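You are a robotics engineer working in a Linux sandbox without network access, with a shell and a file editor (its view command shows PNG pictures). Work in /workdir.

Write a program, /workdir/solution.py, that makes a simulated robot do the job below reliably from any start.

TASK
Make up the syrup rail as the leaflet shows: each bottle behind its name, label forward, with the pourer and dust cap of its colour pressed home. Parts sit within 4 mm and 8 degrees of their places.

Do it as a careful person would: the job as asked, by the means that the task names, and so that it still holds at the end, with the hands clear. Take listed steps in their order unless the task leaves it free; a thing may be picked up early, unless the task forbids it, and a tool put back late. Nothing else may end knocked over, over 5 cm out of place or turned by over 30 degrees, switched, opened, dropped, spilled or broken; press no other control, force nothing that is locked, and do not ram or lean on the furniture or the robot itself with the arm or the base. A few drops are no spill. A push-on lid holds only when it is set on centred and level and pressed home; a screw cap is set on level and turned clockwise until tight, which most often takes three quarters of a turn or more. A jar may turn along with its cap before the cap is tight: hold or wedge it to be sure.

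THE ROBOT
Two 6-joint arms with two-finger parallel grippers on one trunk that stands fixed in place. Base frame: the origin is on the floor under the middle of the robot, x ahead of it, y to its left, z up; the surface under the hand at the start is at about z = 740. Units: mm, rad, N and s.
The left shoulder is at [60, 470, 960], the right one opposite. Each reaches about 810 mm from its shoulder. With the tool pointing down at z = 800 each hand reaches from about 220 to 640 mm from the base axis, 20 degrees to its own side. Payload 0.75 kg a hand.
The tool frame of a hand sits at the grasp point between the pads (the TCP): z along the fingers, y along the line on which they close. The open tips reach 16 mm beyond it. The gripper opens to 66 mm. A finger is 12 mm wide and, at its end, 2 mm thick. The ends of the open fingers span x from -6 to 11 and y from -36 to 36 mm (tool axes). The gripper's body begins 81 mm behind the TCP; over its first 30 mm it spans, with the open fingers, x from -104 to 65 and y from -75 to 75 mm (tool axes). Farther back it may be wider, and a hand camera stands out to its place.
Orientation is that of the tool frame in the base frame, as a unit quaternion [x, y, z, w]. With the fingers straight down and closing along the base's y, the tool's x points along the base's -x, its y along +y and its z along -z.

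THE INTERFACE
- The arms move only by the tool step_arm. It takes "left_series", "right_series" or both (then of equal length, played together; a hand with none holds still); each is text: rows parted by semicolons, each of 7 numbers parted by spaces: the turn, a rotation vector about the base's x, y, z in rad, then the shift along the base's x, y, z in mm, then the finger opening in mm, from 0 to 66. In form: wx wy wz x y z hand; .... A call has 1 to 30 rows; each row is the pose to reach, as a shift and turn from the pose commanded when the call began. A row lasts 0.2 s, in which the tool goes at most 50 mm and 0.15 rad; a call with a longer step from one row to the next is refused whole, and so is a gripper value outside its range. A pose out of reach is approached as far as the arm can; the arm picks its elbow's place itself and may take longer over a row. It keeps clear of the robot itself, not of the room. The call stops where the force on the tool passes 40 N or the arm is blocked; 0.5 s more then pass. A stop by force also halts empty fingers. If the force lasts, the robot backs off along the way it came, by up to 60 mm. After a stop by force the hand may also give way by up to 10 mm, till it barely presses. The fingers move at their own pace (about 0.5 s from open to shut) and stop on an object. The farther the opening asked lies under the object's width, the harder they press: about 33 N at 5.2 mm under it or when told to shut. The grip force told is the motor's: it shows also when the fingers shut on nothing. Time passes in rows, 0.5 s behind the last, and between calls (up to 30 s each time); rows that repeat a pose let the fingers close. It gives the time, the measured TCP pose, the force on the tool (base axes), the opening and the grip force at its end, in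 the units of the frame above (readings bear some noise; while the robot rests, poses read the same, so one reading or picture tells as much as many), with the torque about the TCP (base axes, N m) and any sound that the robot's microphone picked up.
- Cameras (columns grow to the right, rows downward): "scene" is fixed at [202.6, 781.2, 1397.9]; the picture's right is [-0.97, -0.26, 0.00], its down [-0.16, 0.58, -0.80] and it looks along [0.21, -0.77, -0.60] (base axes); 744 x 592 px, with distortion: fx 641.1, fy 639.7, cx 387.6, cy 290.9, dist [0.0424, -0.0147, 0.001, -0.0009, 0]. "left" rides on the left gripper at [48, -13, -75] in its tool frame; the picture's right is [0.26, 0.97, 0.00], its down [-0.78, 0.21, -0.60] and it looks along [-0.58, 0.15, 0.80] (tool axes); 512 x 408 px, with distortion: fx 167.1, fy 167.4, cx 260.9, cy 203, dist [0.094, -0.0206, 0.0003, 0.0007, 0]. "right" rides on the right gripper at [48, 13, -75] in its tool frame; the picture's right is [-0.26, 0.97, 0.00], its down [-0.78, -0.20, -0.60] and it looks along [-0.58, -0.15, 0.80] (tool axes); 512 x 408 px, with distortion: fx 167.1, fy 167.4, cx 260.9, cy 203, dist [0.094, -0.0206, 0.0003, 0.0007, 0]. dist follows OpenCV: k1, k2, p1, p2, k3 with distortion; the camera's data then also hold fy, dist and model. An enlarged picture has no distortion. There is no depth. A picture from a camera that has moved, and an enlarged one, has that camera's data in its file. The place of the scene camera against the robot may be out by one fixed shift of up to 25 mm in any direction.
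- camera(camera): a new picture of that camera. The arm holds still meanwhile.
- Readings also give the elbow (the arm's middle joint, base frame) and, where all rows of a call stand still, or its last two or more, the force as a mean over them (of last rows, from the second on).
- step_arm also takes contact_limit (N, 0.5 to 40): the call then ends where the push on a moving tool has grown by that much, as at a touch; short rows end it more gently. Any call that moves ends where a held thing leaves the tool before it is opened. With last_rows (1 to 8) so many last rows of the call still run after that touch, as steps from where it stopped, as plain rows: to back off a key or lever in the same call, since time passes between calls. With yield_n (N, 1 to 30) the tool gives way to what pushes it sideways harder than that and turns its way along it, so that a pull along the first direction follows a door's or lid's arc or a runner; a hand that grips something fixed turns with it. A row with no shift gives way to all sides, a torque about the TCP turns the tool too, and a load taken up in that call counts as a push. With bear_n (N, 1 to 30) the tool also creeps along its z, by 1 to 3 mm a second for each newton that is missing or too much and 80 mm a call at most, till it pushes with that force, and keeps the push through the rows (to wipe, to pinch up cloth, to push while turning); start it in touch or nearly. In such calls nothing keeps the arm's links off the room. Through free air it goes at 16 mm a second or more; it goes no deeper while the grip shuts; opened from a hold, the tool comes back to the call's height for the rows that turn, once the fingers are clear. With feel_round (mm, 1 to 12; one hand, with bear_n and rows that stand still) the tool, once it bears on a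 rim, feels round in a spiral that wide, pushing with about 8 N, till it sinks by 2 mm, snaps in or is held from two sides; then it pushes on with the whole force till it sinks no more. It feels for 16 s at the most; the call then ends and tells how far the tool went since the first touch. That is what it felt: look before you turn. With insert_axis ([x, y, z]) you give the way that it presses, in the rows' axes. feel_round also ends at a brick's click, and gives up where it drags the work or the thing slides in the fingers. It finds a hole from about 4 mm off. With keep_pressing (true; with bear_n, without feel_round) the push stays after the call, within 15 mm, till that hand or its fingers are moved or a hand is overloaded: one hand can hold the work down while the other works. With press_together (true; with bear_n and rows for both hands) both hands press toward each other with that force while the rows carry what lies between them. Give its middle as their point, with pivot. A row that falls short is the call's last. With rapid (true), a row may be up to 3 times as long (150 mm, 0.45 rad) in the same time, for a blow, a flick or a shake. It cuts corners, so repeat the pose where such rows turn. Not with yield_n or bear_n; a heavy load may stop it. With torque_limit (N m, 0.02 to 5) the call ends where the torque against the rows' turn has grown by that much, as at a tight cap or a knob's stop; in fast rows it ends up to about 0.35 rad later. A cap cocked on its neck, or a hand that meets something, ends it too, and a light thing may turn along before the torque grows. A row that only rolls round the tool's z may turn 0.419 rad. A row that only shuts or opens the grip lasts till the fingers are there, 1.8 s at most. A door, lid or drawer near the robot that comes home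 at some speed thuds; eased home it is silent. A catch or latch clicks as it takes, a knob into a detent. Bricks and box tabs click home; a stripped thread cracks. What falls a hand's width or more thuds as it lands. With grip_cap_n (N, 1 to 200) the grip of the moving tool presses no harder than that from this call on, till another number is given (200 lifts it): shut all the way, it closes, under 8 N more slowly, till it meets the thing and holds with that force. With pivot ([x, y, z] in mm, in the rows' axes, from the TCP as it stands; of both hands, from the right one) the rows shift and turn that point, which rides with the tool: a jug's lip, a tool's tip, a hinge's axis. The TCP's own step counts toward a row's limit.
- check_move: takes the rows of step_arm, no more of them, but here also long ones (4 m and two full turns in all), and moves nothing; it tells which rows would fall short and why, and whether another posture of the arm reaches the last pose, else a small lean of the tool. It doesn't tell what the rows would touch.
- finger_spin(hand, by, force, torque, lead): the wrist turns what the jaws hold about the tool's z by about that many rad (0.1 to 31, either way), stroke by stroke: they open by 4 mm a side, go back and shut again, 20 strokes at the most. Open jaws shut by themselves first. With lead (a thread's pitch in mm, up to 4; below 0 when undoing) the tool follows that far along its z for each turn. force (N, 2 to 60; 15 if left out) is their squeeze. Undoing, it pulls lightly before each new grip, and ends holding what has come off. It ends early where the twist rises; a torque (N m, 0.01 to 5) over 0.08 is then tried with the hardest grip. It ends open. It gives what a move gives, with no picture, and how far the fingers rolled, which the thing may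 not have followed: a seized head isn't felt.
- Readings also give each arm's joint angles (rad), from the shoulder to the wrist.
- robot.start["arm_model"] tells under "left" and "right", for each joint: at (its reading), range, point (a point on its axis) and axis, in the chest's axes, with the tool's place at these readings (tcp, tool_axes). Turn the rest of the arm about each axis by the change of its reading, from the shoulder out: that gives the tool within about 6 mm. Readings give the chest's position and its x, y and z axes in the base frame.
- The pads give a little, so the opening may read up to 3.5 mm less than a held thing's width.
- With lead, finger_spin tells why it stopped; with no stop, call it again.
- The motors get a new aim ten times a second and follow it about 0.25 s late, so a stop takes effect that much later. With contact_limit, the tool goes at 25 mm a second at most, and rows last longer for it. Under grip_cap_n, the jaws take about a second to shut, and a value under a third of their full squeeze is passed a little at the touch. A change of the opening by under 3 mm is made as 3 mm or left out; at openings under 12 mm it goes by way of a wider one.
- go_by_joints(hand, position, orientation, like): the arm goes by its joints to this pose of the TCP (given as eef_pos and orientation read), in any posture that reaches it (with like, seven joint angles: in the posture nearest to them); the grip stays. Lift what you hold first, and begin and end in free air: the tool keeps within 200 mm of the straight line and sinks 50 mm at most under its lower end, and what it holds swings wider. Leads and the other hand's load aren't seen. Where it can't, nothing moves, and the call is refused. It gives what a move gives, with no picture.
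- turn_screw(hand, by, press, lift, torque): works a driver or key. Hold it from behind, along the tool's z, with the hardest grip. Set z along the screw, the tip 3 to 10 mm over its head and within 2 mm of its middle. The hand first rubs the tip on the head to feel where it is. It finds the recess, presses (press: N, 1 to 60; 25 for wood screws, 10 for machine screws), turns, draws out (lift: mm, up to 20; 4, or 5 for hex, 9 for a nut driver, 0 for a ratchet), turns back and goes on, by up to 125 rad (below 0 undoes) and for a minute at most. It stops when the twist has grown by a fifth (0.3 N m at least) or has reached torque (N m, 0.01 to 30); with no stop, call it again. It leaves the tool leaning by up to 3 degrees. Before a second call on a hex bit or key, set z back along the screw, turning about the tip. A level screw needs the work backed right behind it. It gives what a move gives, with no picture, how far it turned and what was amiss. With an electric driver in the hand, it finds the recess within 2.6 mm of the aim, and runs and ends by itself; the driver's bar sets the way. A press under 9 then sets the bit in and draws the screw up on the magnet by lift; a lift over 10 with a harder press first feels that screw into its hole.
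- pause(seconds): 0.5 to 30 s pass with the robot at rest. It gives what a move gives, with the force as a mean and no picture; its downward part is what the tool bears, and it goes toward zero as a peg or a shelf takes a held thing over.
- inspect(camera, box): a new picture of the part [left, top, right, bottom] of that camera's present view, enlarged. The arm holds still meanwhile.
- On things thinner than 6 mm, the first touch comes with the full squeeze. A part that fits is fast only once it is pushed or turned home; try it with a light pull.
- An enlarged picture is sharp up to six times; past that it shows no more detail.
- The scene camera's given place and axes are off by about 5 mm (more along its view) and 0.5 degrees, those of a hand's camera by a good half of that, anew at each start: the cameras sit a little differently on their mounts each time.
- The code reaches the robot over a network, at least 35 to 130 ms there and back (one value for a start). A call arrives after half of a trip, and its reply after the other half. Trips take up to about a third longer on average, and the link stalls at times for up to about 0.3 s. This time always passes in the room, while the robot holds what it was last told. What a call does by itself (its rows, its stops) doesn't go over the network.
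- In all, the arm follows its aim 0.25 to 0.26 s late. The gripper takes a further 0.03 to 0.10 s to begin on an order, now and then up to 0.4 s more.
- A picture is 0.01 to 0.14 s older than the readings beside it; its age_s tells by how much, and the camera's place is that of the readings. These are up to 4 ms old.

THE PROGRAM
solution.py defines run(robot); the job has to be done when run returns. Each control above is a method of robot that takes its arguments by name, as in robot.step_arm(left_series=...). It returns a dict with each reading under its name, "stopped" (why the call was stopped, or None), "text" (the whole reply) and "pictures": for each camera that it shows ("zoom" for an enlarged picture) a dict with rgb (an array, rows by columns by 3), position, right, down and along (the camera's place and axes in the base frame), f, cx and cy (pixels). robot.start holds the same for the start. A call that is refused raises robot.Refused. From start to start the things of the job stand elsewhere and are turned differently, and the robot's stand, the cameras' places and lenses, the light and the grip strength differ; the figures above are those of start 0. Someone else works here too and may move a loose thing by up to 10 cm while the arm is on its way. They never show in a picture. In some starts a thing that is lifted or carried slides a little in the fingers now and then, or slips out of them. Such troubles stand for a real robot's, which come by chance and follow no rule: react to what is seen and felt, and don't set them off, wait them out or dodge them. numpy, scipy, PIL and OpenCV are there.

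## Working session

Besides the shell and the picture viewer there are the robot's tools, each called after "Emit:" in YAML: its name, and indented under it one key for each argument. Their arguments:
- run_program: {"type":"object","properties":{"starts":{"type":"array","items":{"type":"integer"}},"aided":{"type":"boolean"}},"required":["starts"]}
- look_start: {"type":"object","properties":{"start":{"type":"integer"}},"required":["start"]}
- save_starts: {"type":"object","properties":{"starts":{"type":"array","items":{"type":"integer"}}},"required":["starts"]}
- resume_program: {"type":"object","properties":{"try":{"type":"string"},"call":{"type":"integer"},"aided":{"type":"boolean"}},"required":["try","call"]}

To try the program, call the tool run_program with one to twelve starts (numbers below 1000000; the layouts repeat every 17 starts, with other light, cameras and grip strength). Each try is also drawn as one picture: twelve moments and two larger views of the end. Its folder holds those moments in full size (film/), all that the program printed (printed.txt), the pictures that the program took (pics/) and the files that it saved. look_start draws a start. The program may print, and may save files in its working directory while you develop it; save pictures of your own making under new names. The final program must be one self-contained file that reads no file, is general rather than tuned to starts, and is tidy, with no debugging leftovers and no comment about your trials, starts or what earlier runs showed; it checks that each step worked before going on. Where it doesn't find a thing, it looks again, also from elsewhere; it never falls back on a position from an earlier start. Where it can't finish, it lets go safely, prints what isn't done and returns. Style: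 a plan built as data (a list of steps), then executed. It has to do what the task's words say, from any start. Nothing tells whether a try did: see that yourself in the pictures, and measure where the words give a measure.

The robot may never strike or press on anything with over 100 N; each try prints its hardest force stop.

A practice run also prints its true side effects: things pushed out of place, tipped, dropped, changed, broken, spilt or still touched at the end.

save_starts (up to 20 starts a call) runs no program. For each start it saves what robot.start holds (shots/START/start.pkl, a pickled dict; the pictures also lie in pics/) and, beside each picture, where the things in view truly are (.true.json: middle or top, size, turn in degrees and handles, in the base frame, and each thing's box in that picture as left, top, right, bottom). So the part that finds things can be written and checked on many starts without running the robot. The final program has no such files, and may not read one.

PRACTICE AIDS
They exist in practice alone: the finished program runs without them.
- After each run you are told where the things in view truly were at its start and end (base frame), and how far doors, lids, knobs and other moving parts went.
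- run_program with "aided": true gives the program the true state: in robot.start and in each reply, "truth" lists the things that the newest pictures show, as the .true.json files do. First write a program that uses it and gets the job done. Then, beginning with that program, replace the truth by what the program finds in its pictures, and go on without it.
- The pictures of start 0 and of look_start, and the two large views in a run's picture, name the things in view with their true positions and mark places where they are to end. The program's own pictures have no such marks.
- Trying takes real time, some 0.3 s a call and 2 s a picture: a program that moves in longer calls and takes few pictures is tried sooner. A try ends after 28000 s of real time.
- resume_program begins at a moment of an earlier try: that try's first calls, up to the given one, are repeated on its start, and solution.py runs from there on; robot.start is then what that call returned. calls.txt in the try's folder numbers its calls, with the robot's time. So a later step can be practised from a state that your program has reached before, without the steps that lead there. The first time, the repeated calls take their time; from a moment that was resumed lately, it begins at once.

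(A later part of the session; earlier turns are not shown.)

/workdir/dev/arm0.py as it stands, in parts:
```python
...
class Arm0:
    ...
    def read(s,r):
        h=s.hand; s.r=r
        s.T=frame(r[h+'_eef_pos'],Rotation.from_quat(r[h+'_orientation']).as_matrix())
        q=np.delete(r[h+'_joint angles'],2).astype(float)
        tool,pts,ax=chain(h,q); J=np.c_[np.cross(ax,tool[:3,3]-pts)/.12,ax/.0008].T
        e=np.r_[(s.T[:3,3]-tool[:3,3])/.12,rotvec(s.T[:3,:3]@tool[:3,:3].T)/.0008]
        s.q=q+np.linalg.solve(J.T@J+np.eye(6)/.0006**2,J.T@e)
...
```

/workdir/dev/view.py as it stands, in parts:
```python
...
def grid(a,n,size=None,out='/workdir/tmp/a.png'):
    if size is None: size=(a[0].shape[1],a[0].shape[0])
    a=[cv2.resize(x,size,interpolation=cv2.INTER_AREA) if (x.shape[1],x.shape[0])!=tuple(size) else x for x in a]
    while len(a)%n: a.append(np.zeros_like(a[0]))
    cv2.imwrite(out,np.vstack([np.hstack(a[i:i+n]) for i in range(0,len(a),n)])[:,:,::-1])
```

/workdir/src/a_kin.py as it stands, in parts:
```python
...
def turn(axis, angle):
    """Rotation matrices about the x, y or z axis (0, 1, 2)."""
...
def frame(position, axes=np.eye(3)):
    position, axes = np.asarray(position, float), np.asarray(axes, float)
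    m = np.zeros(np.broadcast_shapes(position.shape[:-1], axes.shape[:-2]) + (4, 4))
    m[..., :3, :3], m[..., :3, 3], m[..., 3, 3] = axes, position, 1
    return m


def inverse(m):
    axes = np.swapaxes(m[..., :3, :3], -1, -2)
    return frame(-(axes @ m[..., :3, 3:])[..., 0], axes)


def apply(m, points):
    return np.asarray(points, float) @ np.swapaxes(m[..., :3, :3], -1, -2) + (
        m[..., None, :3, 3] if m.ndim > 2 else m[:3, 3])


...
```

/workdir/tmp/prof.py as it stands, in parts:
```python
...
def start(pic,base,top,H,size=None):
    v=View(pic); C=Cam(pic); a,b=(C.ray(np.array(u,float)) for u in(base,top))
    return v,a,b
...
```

```bash
cd /workdir; cat dev/util.py; cat dev/vis0.py; cat dev/sor.py; cat tmp/fing.py; cat dev/view.py
```

```text
import sys,json,pickle,glob
sys.path.insert(0,'/workdir/dev')
import numpy as np
exec(open('/workdir/dev/kin.py').read()); exec(open('/workdir/src/a_kin.py').read()); exec(open('/workdir/dev/cam.py').read())
from view import grid
np.set_printoptions(suppress=True,linewidth=170,precision=2)
def loadpic(f):
    d=json.load(open(f.replace('.png','.json'))); d['rgb']=cv2.imread(f)[:,:,::-1].copy(); return d
def lastlog(): return pickle.load(open(sorted(glob.glob('/workdir/runs/*/log.pkl'))[-1],'rb'))
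def scatter(pts,W=380,H=300,title='',lines=False):
    im=np.full((H,W,3),255,np.uint8); allp=np.vstack([np.c_[x,y] for x,y,c in pts]); lo,hi=allp.min(0),allp.max(0); hi=np.where(hi>lo,hi,lo+1)
    f=lambda p:(int(10+(p[0]-lo[0])/(hi[0]-lo[0])*(W-20)),int(H-10-(p[1]-lo[1])/(hi[1]-lo[1])*(H-45)))
    z=f((0,0)); cv2.line(im,(z[0],0),(z[0],H),(200,200,200)); cv2.line(im,(0,z[1]),(W,z[1]),(200,200,200))
    for x,y,c in pts:
        P=[f(p) for p in zip(x,y)]
        for p in P: cv2.circle(im,p,2,c,-1)
        if lines: cv2.polylines(im,[np.array(P)],False,c)
    cv2.putText(im,title,(3,12),0,.42,(0,0,0)); cv2.putText(im,'x %.3g..%.3g y %.3g..%.3g'%(lo[0],hi[0],lo[1],hi[1]),(3,27),0,.42,(0,0,0)); cv2.rectangle(im,(0,0),(W-1,H-1),(0,0,0))
    return im
class View:
    def __init__(s,p):
        s.rgb=p['rgb']; U,_,V=np.linalg.svd(np.array([p['right'],p['down'],p['along']],float).T)
        s.T=frame(p['position'],U@V); s.f=np.array([p['f'],p.get('fy',p['f'])]); s.c=np.array([p['cx'],p['cy']]); s.d=np.array(p['dist'],float) if 'dist' in p else None
        s.size=np.array(s.rgb.shape[1::-1]); s.im=cv2.GaussianBlur(s.rgb.astype(np.float32),(0,0),.7)
    def px(s,Y):
        z=np.maximum(Y[...,2],1e-3); x=Y[...,0]/z; y=Y[...,1]/z
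        if s.d is not None:
            k1,k2,p1,p2,k3=s.d; r2=np.minimum(x*x+y*y,3.6); g=1+r2*(k1+r2*(k2+r2*k3))
            x,y=x*g+2*p1*x*y+p2*(r2+2*x*x),y*g+p1*(r2+2*y*y)+2*p2*x*y
        return np.stack([x,y],-1)*s.f+s.c
    def inside(s,uv,m=2): return ((uv>m)&(uv<s.size-1-m)).all(-1)
def rail_edges(eye,depth=24,rw=25.5,pitch=74,plate=(182,-6,-26),step=4):
    P=[];N=[];K=[]
    def seg(a,b,out,kind):
        a,b=np.array(a,float),np.array(b,float); n=max(2,int(norm(b-a)/step)); t=(np.arange(n)+.5)[:,None]/n
        P.append(a+t*(b-a)); N.append(np.tile(np.r_[unit(b-a),out],(n,1))); K.append([kind]*n)
    lo,hi=np.array([-190,-38,-32.]),np.array([190,38,0.])
    for ax in range(3):
        i,j=(ax+1)%3,(ax+2)%3
        for si in(-1,1):
            for sj in(-1,1):
                a=lo.copy();b=hi.copy(); a[i]=b[i]=(hi if si>0 else lo)[i]; a[j]=b[j]=(hi if sj>0 else lo)[j]
                vi,vj=si*(eye[i]-a[i])>0,sj*(eye[j]-a[j])>0
                if vi!=vj:
                    o=np.zeros(3); o[j if vi else i]=sj if vi else si; seg(a,b,o,0 if max(a[2],b[2])>-1 else 3)
    if eye[1]<-60:
        w,t,u=plate; y=-38.3
        seg([-w,y,t],[w,y,t],[0,0,1],1); seg([-w,y,u],[w,y,u],[0,0,-1],1); seg([-w,y,t],[-w,y,u],[-1,0,0],1); seg([w,y,t],[w,y,u],[1,0,0],1)
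    a=np.arange(36)*2*np.pi/36
    for k in range(-2,3):
        P.append(level(a)*rw+[k*pitch,0,0]); N.append(np.c_[level(a+np.pi/2),level(a)]); K.append([2]*36)
    N=np.vstack(N); return np.vstack(P),N[:,:3],N[:,3:],np.concatenate(K)
def normals(v,M,P,Tn,O):
    uv=v.px(apply(M,P)); t=unit(v.px(apply(M,P+.1*Tn))-uv); n=np.c_[-t[:,1],t[:,0]]
    return uv,n*np.sign(((v.px(apply(M,P+.1*O))-uv)*n).sum(-1))[:,None]
def profiles(img,uv,n,L,step=.5,wid=1):
    s=np.arange(-L-1,L+1+step/2,step); t=np.c_[-n[:,1],n[:,0]]; acc=0
    for w in np.arange(-wid,wid+1):
        g=(uv+w*t)[:,None]+s[None,:,None]*n[:,None]; g=g.astype(np.float32)
        acc=acc+cv2.remap(img,g[...,0],g[...,1],cv2.INTER_LINEAR,borderMode=cv2.BORDER_REPLICATE)
    k=int(1/step); acc=acc/(2*wid+1)
    return s[k:-k],(acc[:,2*k:]-acc[:,:-2*k])
def fit_rail(v,M,free,**kw):
    """M: rail->camera"""
    im=v.im; lum=np.sqrt(im.mean(2)); yel=np.sqrt(im[...,:2].mean(2))-np.sqrt(im[...,2])*.6
    maps=[lum,-2*yel,lum*3,lum*.7]
    P,Tn,O,K=rail_edges(inverse(M)[:3,3],**kw)
    uv,n=normals(v,M,P,Tn,O)
    G=[np.stack([cv2.Sobel(cv2.GaussianBlur(m,(0,0),1.),-1,1,0),cv2.Sobel(cv2.GaussianBlur(m,(0,0),1.),-1,0,1)],-1)/4 for m in maps]
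    best=(-1,None); ctr=M[:3,3]
    for roll in np.radians([-4,-2,0,2,4]):
      for sc in (.96,1,1.04):
        M1=frame(ctr*sc,rot(unit(ctr)*roll)@M[:3,:3])
        a=np.radians(np.arange(-9,9.1,.6)); e1=unit(np.cross(ctr,[0,1,0])); e2=np.cross(unit(ctr),e1)
        Rs=rot((a[:,None,None]*e1+a[None,:,None]*e2).reshape(-1,3)); _,n=normals(v,M1,P,Tn,O)
        U=v.px(apply(M1,P[::2])@np.swapaxes(Rs,1,2)); I=np.clip(np.round(U).astype(int),0,v.size-1)
        g=(np.array(G)[K[::2],I[...,1],I[...,0]]*n[::2]).sum(-1); g=np.maximum(g,0)*v.inside(U)*free[I[...,1],I[...,0]]
        S=(g/(g+.7)).sum(1); k=S.argmax()
        if S[k]>best[0]: best=(S[k],frame([0,0,0],Rs[k])@M1)
    M=best[1]
    for L in (5,4,3,2,2,1.5,1.5):
        P,Tn,O,K=rail_edges(inverse(M)[:3,3],**kw); uv,n=normals(v,M,P,Tn,O); I=np.clip(np.round(uv).astype(int),0,v.size-1)
        ok=v.inside(uv,4)&free[I[:,1],I[:,0]]&(apply(M,P)[:,2]>10); P,K,uv,n=P[ok],K[ok],uv[ok],n[ok]
        g=0
        for k,m in enumerate(maps):
            s,gg=profiles(m,uv,n,L); g=g+gg*(K==k)[:,None]
        i=np.clip((g*np.exp(-.5*(s/L)**2)).argmax(1),1,len(s)-2); r=np.arange(len(i)); a,b,c=g[r,i-1],g[r,i],g[r,i+1]
        d=s[i]+.5*np.clip(.5*(a-c)/np.minimum(a-2*b+c,-1e-6),-1,1); w=np.clip(b,0,None); w=(w/(w+.7))**2*(b>=a)*(b>=c)*np.where(K==3,.1,1)
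        Y=apply(M,P); J=np.array([((v.px(Y+.01*e)-uv)*n).sum(-1)/.01 for e in np.eye(3)]).T; J=np.c_[J,np.cross(Y-M[:3,3],J)]
        x=np.zeros(6)
        for _ in range(6):
            W=w/(1+((d-J@x)/(L/4))**2)**2; H=(J.T*W)@J/.4**2+np.diag([1e-2]*3+[100]*3); x=np.linalg.solve(H,(J.T*W)@d/.4**2)
        M=frame(M[:3,3]+x[:3],rot(x[3:])@M[:3,:3])
    return M,H,(P,K,uv,n,d-J@x,W)
def finger_pts(gap):
    out=[]
    for s in(-1,1):
        pts=[(x,s*(gap/2+y),z) for z,x0,x1,y0,y1 in [(17,-4,9,-.5,3),(-30,-22,16,4,24),(-52,-32,28,7,29),(-65,-30,27,7,29)] for x in(x0,x1) for y in(y0,y1)]
        out.append(np.array(pts,float))
    return out
def free_mask(v,tool,gap,grow=5):
    m=np.ones(v.rgb.shape[:2],np.uint8)
    for P in finger_pts(gap):
        t=np.linspace(0,1,8)[:,None,None,None]; Q=(P[:,None]*t+P[None]*(1-t)).reshape(-1,3)
        Y=apply(inverse(v.T)@tool,Q); uv=v.px(Y[Y[:,2]>3]); hull=cv2.convexHull(np.clip(uv,-5000,5000).astype(np.int32)); cv2.fillConvexPoly(m,hull,0); cv2.polylines(m,[hull],True,0,2*grow)
    return m>0
def sor_outline(profile,eye,step=1.5):
    """points, tangents, outward directions of the silhouette, in the object's frame"""
    pr=np.array(profile,float); z,r=pr[:,0],pr[:,1]; d=np.diff(pr,axis=0); nrm=unit(np.c_[d[:,0],-d[:,1]])  # (radial, axial)
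    rho,th=np.hypot(eye[0],eye[1]),np.arctan2(eye[1],eye[0]); P=[];T=[];O=[];I=[]
    for i in range(len(d)):
        if nrm[i,0]<1e-6: continue
        c=(r[i]-nrm[i,1]/nrm[i,0]*(eye[2]-z[i]))/rho
        if abs(c)>=1: continue
        n=max(1,int(round(norm(d[i])/step))); t=(np.arange(n)+.5)/n
        for s in(-1,1):
            e=level(th+s*np.arccos(c)); P.append((r[i]+t*d[i,1])[:,None]*e+(z[i]+t*d[i,0])[:,None]*UP); T.append(np.tile(d[i,1]*e+d[i,0]*UP,(n,1))); O.append(np.tile(nrm[i,0]*e+nrm[i,1]*UP,(n,1))); I+=[i]*n
    for i in range(1,len(d)):
        if r[i]<.1 or nrm[i-1,0]*nrm[i,1]-nrm[i-1,1]*nrm[i,0]<=0: continue
        n=int(2*np.pi*r[i]/step); e=level(th+(np.arange(n)+.5)*2*np.pi/n); p=r[i]*e+z[i]*UP
        a,b=(nrm[k,0]*e+nrm[k,1]*UP for k in(i-1,i)); m=((eye-p)*a).sum(1)*((eye-p)*b).sum(1)<0
        P.append(p[m]); T.append(np.cross(UP,e[m])); O.append(unit(a+b)[m]); I+=[i]*m.sum()
    P,T,O=np.vstack(P),unit(np.vstack(T)),np.vstack(O); keep=sor_depth(pr,eye,P,True)<.08
    return P[keep],T[keep],O[keep]
def sor_depth(pr,eye,P,beyond=False):
    d=unit(P-eye); reach=np.hypot(pr[:,1].max()*2,np.ptp(pr[:,0]))*.6
    t=np.linspace(-1,1 if beyond else -.1,41); t=t*np.abs(t)*reach; X=P[:,None]+t[None,:,None]*d[:,None]
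    z=X[...,2]; return np.minimum(np.interp(z,pr[:,0],pr[:,1])-norm(X[...,:2]),np.minimum(z-pr[0,0],pr[-1,0]-z)).max(1)
def colour_edges(v,uv,n,L):
    s,g=profiles(np.sqrt(v.im),uv,n,L); return s,norm(g)
exec(open('dev/util.py').read()); exec(open('dev/vis0.py').read())
from scipy.optimize import least_squares
L=[l for l in pickle.load(open('runs/009_start11/log.pkl','rb')) if l[0] in('z66','z50','z27','z15')]
V=[(View(l[2]),l[1],l[3][l[1]]) for l in L]
def model(m,g,s):
    xa,ya,th,xb,cx,cy,dx,dy=m
    A=[xa,ya,16];A2=[xa,ya+th,16];B=[xb,ya,16];C=[cx,cy,-20];D=[dx,dy,-20]
    return np.array([A,B,C,A2,D])*[1,s,1]+[0,s*g/2,0]
def px(x,v,h,a,P): return v.px(apply(inverse(v.T)@a[0],P-x[8+3*HANDS.index(h):][:3]))
hand={('left','z66'):[(58,94),(55,153),(451,195),(426,242)],('left','z27'):[(183,126),(174,183),(345,168),(324,218)],
('right','z66'):[(80,220),(101,261),(431,134),(434,186)],('right','z27'):[(177,197),(193,240),(319,161),(328,208)]}
x=np.r_[7.5,0,1.3,-2.5,-16,4,14,16,np.zeros(6)]
def f(x):
    o=[(x-x0)*.05]
    for l,(v,h,a) in zip(L,V):
        if (h,l[0]) in hand: o.append((px(x,v,h,a,np.vstack([model(x[:8],a[2],s)[:2] for s in(-1,1)]))-hand[h,l[0]]).ravel())
    return np.concatenate(o+[[(x[0]+x[3]-5)*10]])
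x0=x.copy(); r=least_squares(f,x); x=r.x; print(x,r.fun[14:].std())
for Lr in (25,12,6,3,2):
    obs=[]
    for v,h,a in V:
        lum=np.sqrt(v.im.mean(2))
        for s in(-1,1):
            P=model(x[:8],a[2],s); ctr=px(x,v,h,a,np.array([0,s*(a[2]/2+8),-10.]))
            for i,j in((0,1),(1,2),(3,4)):
                t=np.linspace(.12,.9,14)[:,None] if i==0 else np.linspace(.05,1,30)[:,None]
                uv=px(x,v,h,a,P[i]+t*(P[j]-P[i])); d=unit(uv[-1]-uv[0]); n=np.array([-d[1],d[0]]); n*=np.sign(n@(uv[3]-ctr)); ok=v.inside(uv,5); uv=uv[ok]
                if not len(uv): continue
                ss,g=profiles(lum,uv,np.tile(n,(len(uv),1)),Lr); k=g.argmax(1); good=g.max(1)>.5
                obs.append((v,h,a,s,i,j,t[ok][good],(uv+ss[k][:,None]*n)[good],n))
    def f(x):
        o=[(x-x0)*.05,[(x[0]+x[3]-5)*10]]
        for v,h,a,s,i,j,t,e,n in obs:
            P=model(x[:8],a[2],s); o.append((px(x,v,h,a,P[i]+t*(P[j]-P[i]))-e)@n)
        return np.concatenate(o)
    r=least_squares(f,x,loss='soft_l1',f_scale=.5); x=r.x; print(x,np.median(np.abs(r.fun)))
import sys,pickle,cv2,numpy as np
def grid(a,n,size=None,out='/workdir/tmp/a.png'):
    if size is None: size=(a[0].shape[1],a[0].shape[0])
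    a=[cv2.resize(x,size,interpolation=cv2.INTER_AREA) if (x.shape[1],x.shape[0])!=tuple(size) else x for x in a]
    while len(a)%n: a.append(np.zeros_like(a[0]))
    cv2.imwrite(out,np.vstack([np.hstack(a[i:i+n]) for i in range(0,len(a),n)])[:,:,::-1])
```

View /workdir/start0/pics/000_scene.png

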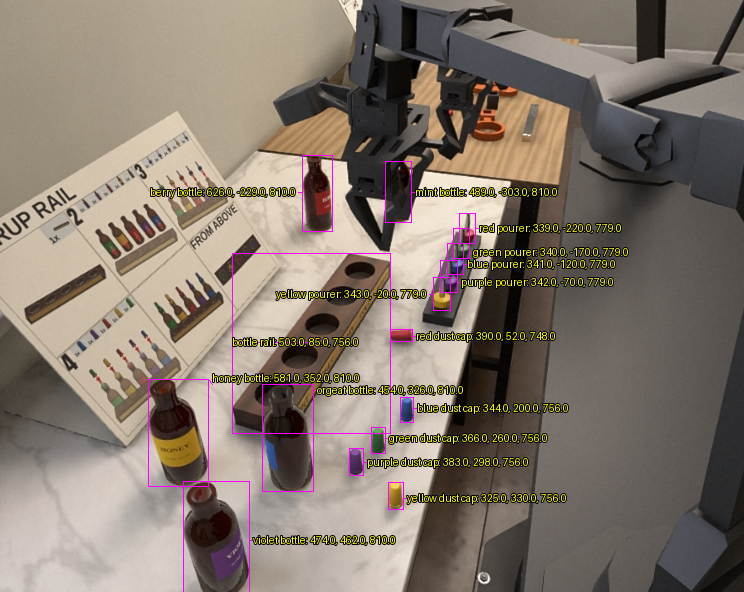

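```bash
cd /workdir; cat dev/e7.py; cat tmp/cal2.py; ls runs; ls shots/0 shots/0/pics; python3 -c "
import json
d=json.load(open('shots/0/pics/000_scene.true.json')) if __import__('os').path.exists('shots/0/pics/000_scene.true.json') else None
print(d)"
```

```text
def run(robot):
    try: run2(robot)
    except Exception as e: print(repr(e))
def run2(robot):
    A={h:Arm0(robot,h) for h in HANDS}; b=Log(robot,A); rng=np.random.default_rng(int(robot.start['left_eef_pos'][0]))
    home={h:frame([300,-SIDE[h]*470,1040],tool_axes(0,0.1)) for h in HANDS}
    c=np.array(b.T['bottle rail']['centre'])
    for h in HANDS: A[h].to(home[h],it=1)
    b.pic('scene','scene')
    for h in HANDS:
        a=A[h]; k=0
        while k<14:
            p=np.array([c[0]+rng.uniform(-170,20),c[1]+rng.uniform(-200,200),rng.uniform(950,1000)])
            low=k%4==3
            if low: p=np.array([c[0]-rng.uniform(70,140),c[1]+rng.uniform(-70,70),870])
            tilt=rng.uniform(0,1.) if k%5 else rng.uniform(1.,1.4)
            if low: tilt=min(tilt,.8)
            yaw=heading(p-SHOULDER[h])+rng.uniform(-.6,.6)*(1 if tilt>.2 else 3)
            T=frame(p,tool_axes(yaw,tilt)); q=solve(h,T)
            if np.isnan(q).any() or q[2]<.55 or abs(q[4])<.15: continue
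            cam=apply(T,[48,13*SIDE[h],-75]); d=T[:3,:3].T@unit(c-cam); 
            Rc=np.array([[.256*-SIDE[h],.967,0],[-.775,.205*-SIDE[h],-.598],[-.578,.153*-SIDE[h],.801]]); y=Rc@d
            if y[2]<.3 or not(-1.05<y[1]/y[2]<-.3) or abs(y[0]/y[2])>.7: continue
            k+=1
            if a.T[2,3]<940: a.to(shifted(a.T,[0,0,90]),it=1)
            if low:
                q2=solve(h,shifted(T,[0,0,90]),q)
                if np.isnan(q2).any(): continue
                a.go(q2)
            a.go(q,20,hold=2); b.pic(h,f'p{k}'); b.save()
            if k in(2,9):
                for s in (1,-1):
                    a.go(q+s*.03*np.array([1,1,-1,1,1,1])); a.go(q); b.pic(h,f'p{k}{s}')
        if a.T[2,3]<940: a.to(shifted(a.T,[0,0,90]),it=1)
        a.go(solve(h,home[h]))
    b.save()
exec(open('dev/util.py').read())
from scipy.optimize import least_squares
D=pickle.load(open('tmp/cal.pkl','rb'))
def gt(h,q):
    tool,pts,_=chain(h,q); com=apply(tool,[-15,0,-115]) if tool.ndim==2 else apply(tool,[[-15,0,-115]])[:,0]
    w=levers(h,q,pts[...,3,:],-UP); t=levers(h,q,com,-UP)
    return np.c_[0*w[:,0],w[:,1]/.4,w[:,2]/.3,t[:,3]/.085,t[:,4]/.085,t[:,5]/.015]
for mode in ['off','flex','flex+bl']:
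  print(mode)
  for s,L in D.items():
    L=[l for l in L if l[8]>60]
    W0=L[0][7]
    def res(x,rep=False):
        W=frame(W0[:3,3]+[x[0],x[1],0],turn(2,x[2])@W0[:3,:3]); out=[x[:3]/[.3,.3,.005]]
        for k,h in enumerate(HANDS):
            y=x[3+24*k:27+24*k]; l=[a for a in L if a[1]==h]; q=np.array([a[3] for a in l]); g=gt(h,q)
            qt=q+y[:6]+(y[12:18]*g if mode!='off' else 0)+(y[18:24]*np.tanh(g/.05)*[0,0,0,1,1,1] if 'bl' in mode else 0)
            mount=np.mean([a[4] for a in l],0); mount=frame(mount[:3,3]+y[6:9],rot(y[9:12])@mount[:3,:3])
            M=inverse(forward(h,qt)@mount)@W; Mo=np.array([a[5] for a in l])
            e=np.c_[M[:,:3,3]-Mo[:,:3,3],rotvec(M[:,:3,:3]@np.swapaxes(Mo[:,:3,:3],1,2))]
            S=np.array([np.linalg.inv(np.linalg.cholesky(np.linalg.inv(a[6])+np.diag([.4**2]*3+[.002**2]*3))) for a in l])
            out+=[(S@e[...,None]).ravel(),y/np.r_[[.05]*6,[3]*3,[.005]*3,[.02]*12]]
            if rep: print(' ',s,h,'off',np.degrees(y[:6]),'mount',y[6:9],np.degrees(y[9:12]),'\n        flex',np.degrees(y[13:18]),'bl',np.degrees(y[21:]),'res mm',e[:,:3].std(0),'deg',np.degrees(e[:,3:].std(0)))
        return np.concatenate(out)
    r=least_squares(res,np.zeros(51),loss='soft_l1',x_scale=np.r_[1,1,.01,np.tile(np.r_[[.01]*6,[1]*3,[.01]*15],2)]); 
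    if mode!='off': res(r.x,True)
    print(s,'cost',r.cost)
002_start1
003_start1
004_start1
005_start1
006_start1
006_start2
006_start3
007_start2
008_start11
009_start11
010_start0
010_start11
010_start16
010_start4
011_start0
011_start16
011_start4
shots/0:
pics
start.pkl

shots/0/pics:
000_left.json
000_left.png
000_left.true.json
000_right.json
000_right.png
000_right.true.json
000_scene.json
000_scene.png
000_scene.true.json
{'time_s': 0.0, 'things': [{'name': 'bottle rail', 'centre': [503.0, 85.0, 756.0], 'size': [380.0, 76.0, 32.0], 'yaw': -95.0, 'tilt': 0, 'foot_top_z': [740.0, 772.0], 'box': [232, 253, 390, 433]}, {'name': 'mint bottle', 'centre': [489.0, -303.0, 810.0], 'size': [50.0, 50.0, 140.0], 'yaw': 22.0, 'tilt': 0, 'foot_top_z': [740.0, 880.0], 'box': [385, 161, 411, 222]}, {'name': 'honey bottle', 'centre': [581.0, 352.0, 810.0], 'size': [50.0, 50.0, 140.0], 'yaw': -153.0, 'tilt': 0, 'foot_top_z': [740.0, 880.0], 'box': [148, 379, 208, 486]}, {'name': 'berry bottle', 'centre': [626.0, -229.0, 810.0], 'size': [50.0, 50.0, 140.0], 'yaw': -98.0, 'tilt': 0, 'foot_top_z': [740.0, 880.0], 'box': [302, 155, 332, 231]}, {'name': 'violet bottle', 'centre': [474.0, 462.0, 810.0], 'size': [50.0, 50.0, 140.0], 'yaw': -86.0, 'tilt': 0, 'foot_top_z': [740.0, 880.0], 'box': [183, 481, 249, 599]}, {'name': 'orgeat bottle', 'centre': [454.0, 326.0, 810.0], 'size': [50.0, 50.0, 140.0], 'yaw': 103.0, 'tilt': 0, 'foot_top_z': [740.0, 880.0], 'box': [262, 384, 313, 491]}, {'name': 'green pourer', 'centre': [340.0, -170.0, 779.0], 'size': [27.0, 27.0, 68.0], 'yaw': -91.0, 'tilt': 0, 'foot_top_z': [745.0, 813.0], 'box': [453, 228, 469, 258]}, {'name': 'green dust cap', 'centre': [366.0, 260.0, 756.0], 'size': [18.0, 18.0, 32.0], 'yaw': -95.0, 'tilt': 0, 'foot_top_z': [740.0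, 772.0], 'box': [371, 427, 385, 453]}, {'name': 'yellow pourer', 'centre': [343.0, -20.0, 779.0], 'size': [27.0, 27.0, 68.0], 'yaw': -91.0, 'tilt': 0, 'foot_top_z': [745.0, 813.0], 'box': [433, 277, 450, 310]}, {'name': 'yellow dust cap', 'centre': [325.0, 330.0, 756.0], 'size': [18.0, 18.0, 32.0], 'yaw': -94.0, 'tilt': 0, 'foot_top_z': [740.0, 772.0], 'box': [388, 482, 403, 509]}, {'name': 'red pourer', 'centre': [339.0, -220.0, 779.0], 'size': [27.0, 27.0, 68.0], 'yaw': -91.0, 'tilt': 0, 'foot_top_z': [745.0, 813.0], 'box': [459, 213, 475, 243]}, {'name': 'red dust cap', 'centre': [390.0, 52.0, 748.0], 'size': [18.0, 18.0, 32.0], 'yaw': 13.0, 'tilt': 93, 'foot_top_z': [738.0, 758.0], 'box': [390, 329, 412, 341]}, {'name': 'purple pourer', 'centre': [342.0, -70.0, 779.0], 'size': [27.0, 27.0, 68.0], 'yaw': -91.0, 'tilt': 0, 'foot_top_z': [745.0, 813.0], 'box': [440, 260, 457, 292]}, {'name': 'purple dust cap', 'centre': [383.0, 298.0, 756.0], 'size': [18.0, 18.0, 32.0], 'yaw': -94.0, 'tilt': 0, 'foot_top_z': [740.0, 772.0], 'box': [349, 448, 363, 475]}, {'name': 'blue pourer', 'centre': [341.0, -120.0, 779.0], 'size': [27.0, 27.0, 68.0], 'yaw': -91.0, 'tilt': 0, 'foot_top_z': [745.0, 813.0], 'box': [447, 243, 463, 274]}, {'name': 'blue dust cap', 'centre': [344.0, 200.0, 756.0], 'size': [18.0, 18.0, 32.0], 'yaw': -88.0, 'tilt': 0, 'foot_top_z': [740.0, 772.0], 'box': [400, 397, 413, 422]}]}
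```

```bash
cd /workdir; cat > tmp/t.py <<'E'
exec(open('dev/util.py').read())
ALL={}
for s in range(17):
    T={}
    for c in('scene','left','right'):
        for t in json.load(open(f'shots/{s}/pics/000_{c}.true.json'))['things']: T[t['name']]=t
    ALL[s]=T
    r=T['bottle rail']; W=frame(r['centre'],turn(2,np.radians(r['yaw']))); loc=lambda t:np.round(apply(inverse(W),t['centre'])[:2]).astype(int)
    o=[n for n in T if not any(k in n for k in('bottle','dust cap')) and not n.endswith('pourer')]
    print(s,r['centre'][:2],r['yaw'],len(T),[(n,loc(T[n]).tolist(),T[n]['yaw']-r['yaw'],T[n]['size'] if s<2 else '',T[n]['tilt']) for n in o],[loc(T[n]).tolist() for n in T if n.endswith('bottle')])
pickle.dump(ALL,open('tmp/all.pkl','wb'))
L=pickle.load(open('runs/009_start11/log.pkl','rb'))
for l in L[:4]: print(l[0],{k:v for k,v in l[2].items() if k!='rgb'})
E
python3 tmp/t.py
```

```text
0 [503.0, 85.0] -95.0 16 [] [[388, 20], [-273, 54], [302, 150], [-373, -62], [-236, -70]]
1 [572.0, -42.0] -76.0 16 [] [[391, -3], [-214, 178], [249, -106], [-318, 90], [-239, 63]]
2 [538.0, -28.0] -85.0 16 [] [[384, -118], [-240, 78], [284, 110], [-368, -73], [-284, -12]]
3 [549.0, 3.0] -94.0 16 [] [[360, -47], [-260, 31], [215, 133], [-369, 27], [-300, -70]]
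4 [504.0, -25.0] -104.0 16 [] [[406, 65], [-267, 114], [299, 96], [-363, 27], [-260, -112]]
5 [486.0, 63.0] -93.0 16 [] [[369, 9], [-302, 86], [268, 181], [-368, -109], [-246, 10]]
6 [531.0, 25.0] -91.0 16 [] [[392, 74], [-188, 108], [332, -63], [-265, 16], [-291, -101]]
7 [522.0, -15.0] -81.0 16 [] [[352, -100], [-247, 83], [278, 131], [-351, 86], [-267, -24]]
8 [516.0, -143.0] -87.0 16 [] [[332, -10], [-247, 185], [286, 85], [-376, 71], [-261, 104]]
9 [591.0, -103.0] -94.0 16 [] [[340, 12], [-266, -28], [244, 82], [-357, -47], [-176, -110]]
10 [470.0, -75.0] -105.0 16 [] [[408, 36], [-279, 2], [273, 121], [-316, -168], [-232, -124]]
11 [479.0, -95.0] -95.0 16 [] [[287, 21], [-271, 100], [187, 134], [-377, -13], [-277, -19]]
12 [534.0, -101.0] -98.0 16 [] [[360, 118], [-274, -8], [274, 93], [-383, -178], [-303, -124]]
13 [575.0, -92.0] -91.0 16 [] [[321, -47], [-263, 9], [277, 39], [-408, -145], [-311, -96]]
14 [543.0, -104.0] -87.0 16 [] [[343, -113], [-258, 22], [255, 73], [-422, -67], [-223, -102]]
15 [534.0, -141.0] -105.0 16 [] [[315, 111], [-296, -53], [189, 219], [-391, -108], [-256, -139]]
16 [458.0, -50.0] -80.0 16 [] [[248, -68], [-186, 210], [295, 11], [-377, 72], [-270, -10]]
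scene {'position': array([ 237.3,   -9. , 1716.6]), 'right': array([-0.12, -0.99,  0.  ]), 'down': array([-0.97,  0.12, -0.2 ]), 'along': array([ 0.19, -0.02, -0.98]), 'f': 635.3, 'cx': 387.6, 'cy': 290.9, 'fy': 634.0, 'dist': array([ 0.04, -0.01,  0.  , -0.  ,  0.  ]), 'model': 'radial', 'age_s': 0.088}
x {'position': array([ 237.3,   -9. , 1716.6]), 'right': array([-0.12, -0.99,  0.  ]), 'down': array([-0.97,  0.12, -0.2 ]), 'along': array([ 0.19, -0.02, -0.98]), 'f': 1687.5, 'cx': 677.0, 'cy': 406.2, 'age_s': 0.06}
x30 {'position': array([ 237.3,   -9. , 1716.6]), 'right': array([-0.12, -0.99,  0.  ]), 'down': array([-0.97,  0.12, -0.2 ]), 'along': array([ 0.19, -0.02, -0.98]), 'f': 1687.5, 'cx': 677.0, 'cy': 406.2, 'age_s': 0.064}
y {'position': array([ 237.3,   -9. , 1716.6]), 'right': array([-0.12, -0.99,  0.  ]), 'down': array([-0.97,  0.12, -0.2 ]), 'along': array([ 0.19, -0.02, -0.98]), 'f': 1687.5, 'cx': 677.0, 'cy': 406.2, 'age_s': 0.078}
```

```bash
cd /workdir; ls runs/011_start0 runs/011_start0/film | head -40; cat > tmp/t.py <<'E'
exec(open('dev/util.py').read())
for f in glob.glob('runs/01*/log.pkl')+glob.glob('runs/009*/log.pkl'):
    L=pickle.load(open(f,'rb')); T=L[-1][4]
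    r=T['bottle rail']; W=frame(r['centre'],turn(2,np.radians(r['yaw']))); loc=lambda t:np.round(apply(inverse(W),t['centre'])).astype(int)
    o=[n for n in T if not any(k in n for k in('bottle','dust cap')) and not n.endswith('pourer')]
    print(f,[(n,loc(T[n]).tolist(),T[n]['yaw']-r['yaw'],T[n]['size'],T[n]['tilt']) for n in o])
E
python3 tmp/t.py; grep -rl leaflet runs shots start0 pics 2>/dev/null | head
```

```text
runs/011_start0:
calls.txt
film
film.png
log.pkl
pics
printed.txt
solution.py

runs/011_start0/film:
00_0s.png
01_7s.png
02_18s.png
03_38s.png
04_52s.png
05_63s.png
06_77s.png
07_89s.png
08_101s.png
09_121s.png
10_137s.png
11_146s.png
runs/011_start16/log.pkl [('pourer block', [178, -153, -7], -10.0, [250.0, 48.0, 19.0], 0), ('rail leaflet', [135, 195, 117], -9.0, [420.0, 193.0, 265.0], 0)]
runs/011_start4/log.pkl [('pourer block', [220, -78, -7], 11.0, [250.0, 48.0, 19.0], 0), ('rail leaflet', [58, 245, 117], 11.0, [420.0, 193.0, 265.0], 0), ('rubber seal', [-743, -287, -1], 14.0, [48.0, 48.0, 30.0], 0)]
runs/011_start0/log.pkl [('pourer block', [218, -144, -7], 4.0, [250.0, 48.0, 19.0], 0)]
runs/011_start16/log.pkl
runs/004_start1/log.pkl
runs/011_start4/log.pklTraceback (most recent call last):
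  File "/workdir/tmp/t.py", line 4, in <module>
    r=T['bottle rail']; W=frame(r['centre'],turn(2,np.radians(r['yaw']))); loc=lambda t:np.round(apply(inverse(W),t['centre'])).astype(int)
      ~^^^^^^^^^^^^^^^
KeyError: 'bottle rail'
```

```bash
cd /workdir; cat > tmp/t.py <<'E'
exec(open('dev/util.py').read())
a=[]
for s in (1,3,8,11,15,16):
    p=pickle.load(open(f'shots/{s}/start.pkl','rb'))['pictures']
    a+=[p['left']['rgb'][::-1,::-1],p['right']['rgb'][::-1,::-1]]
grid(a,4,(448,357))
E
python3 tmp/t.py
```

```text
(no output)
```

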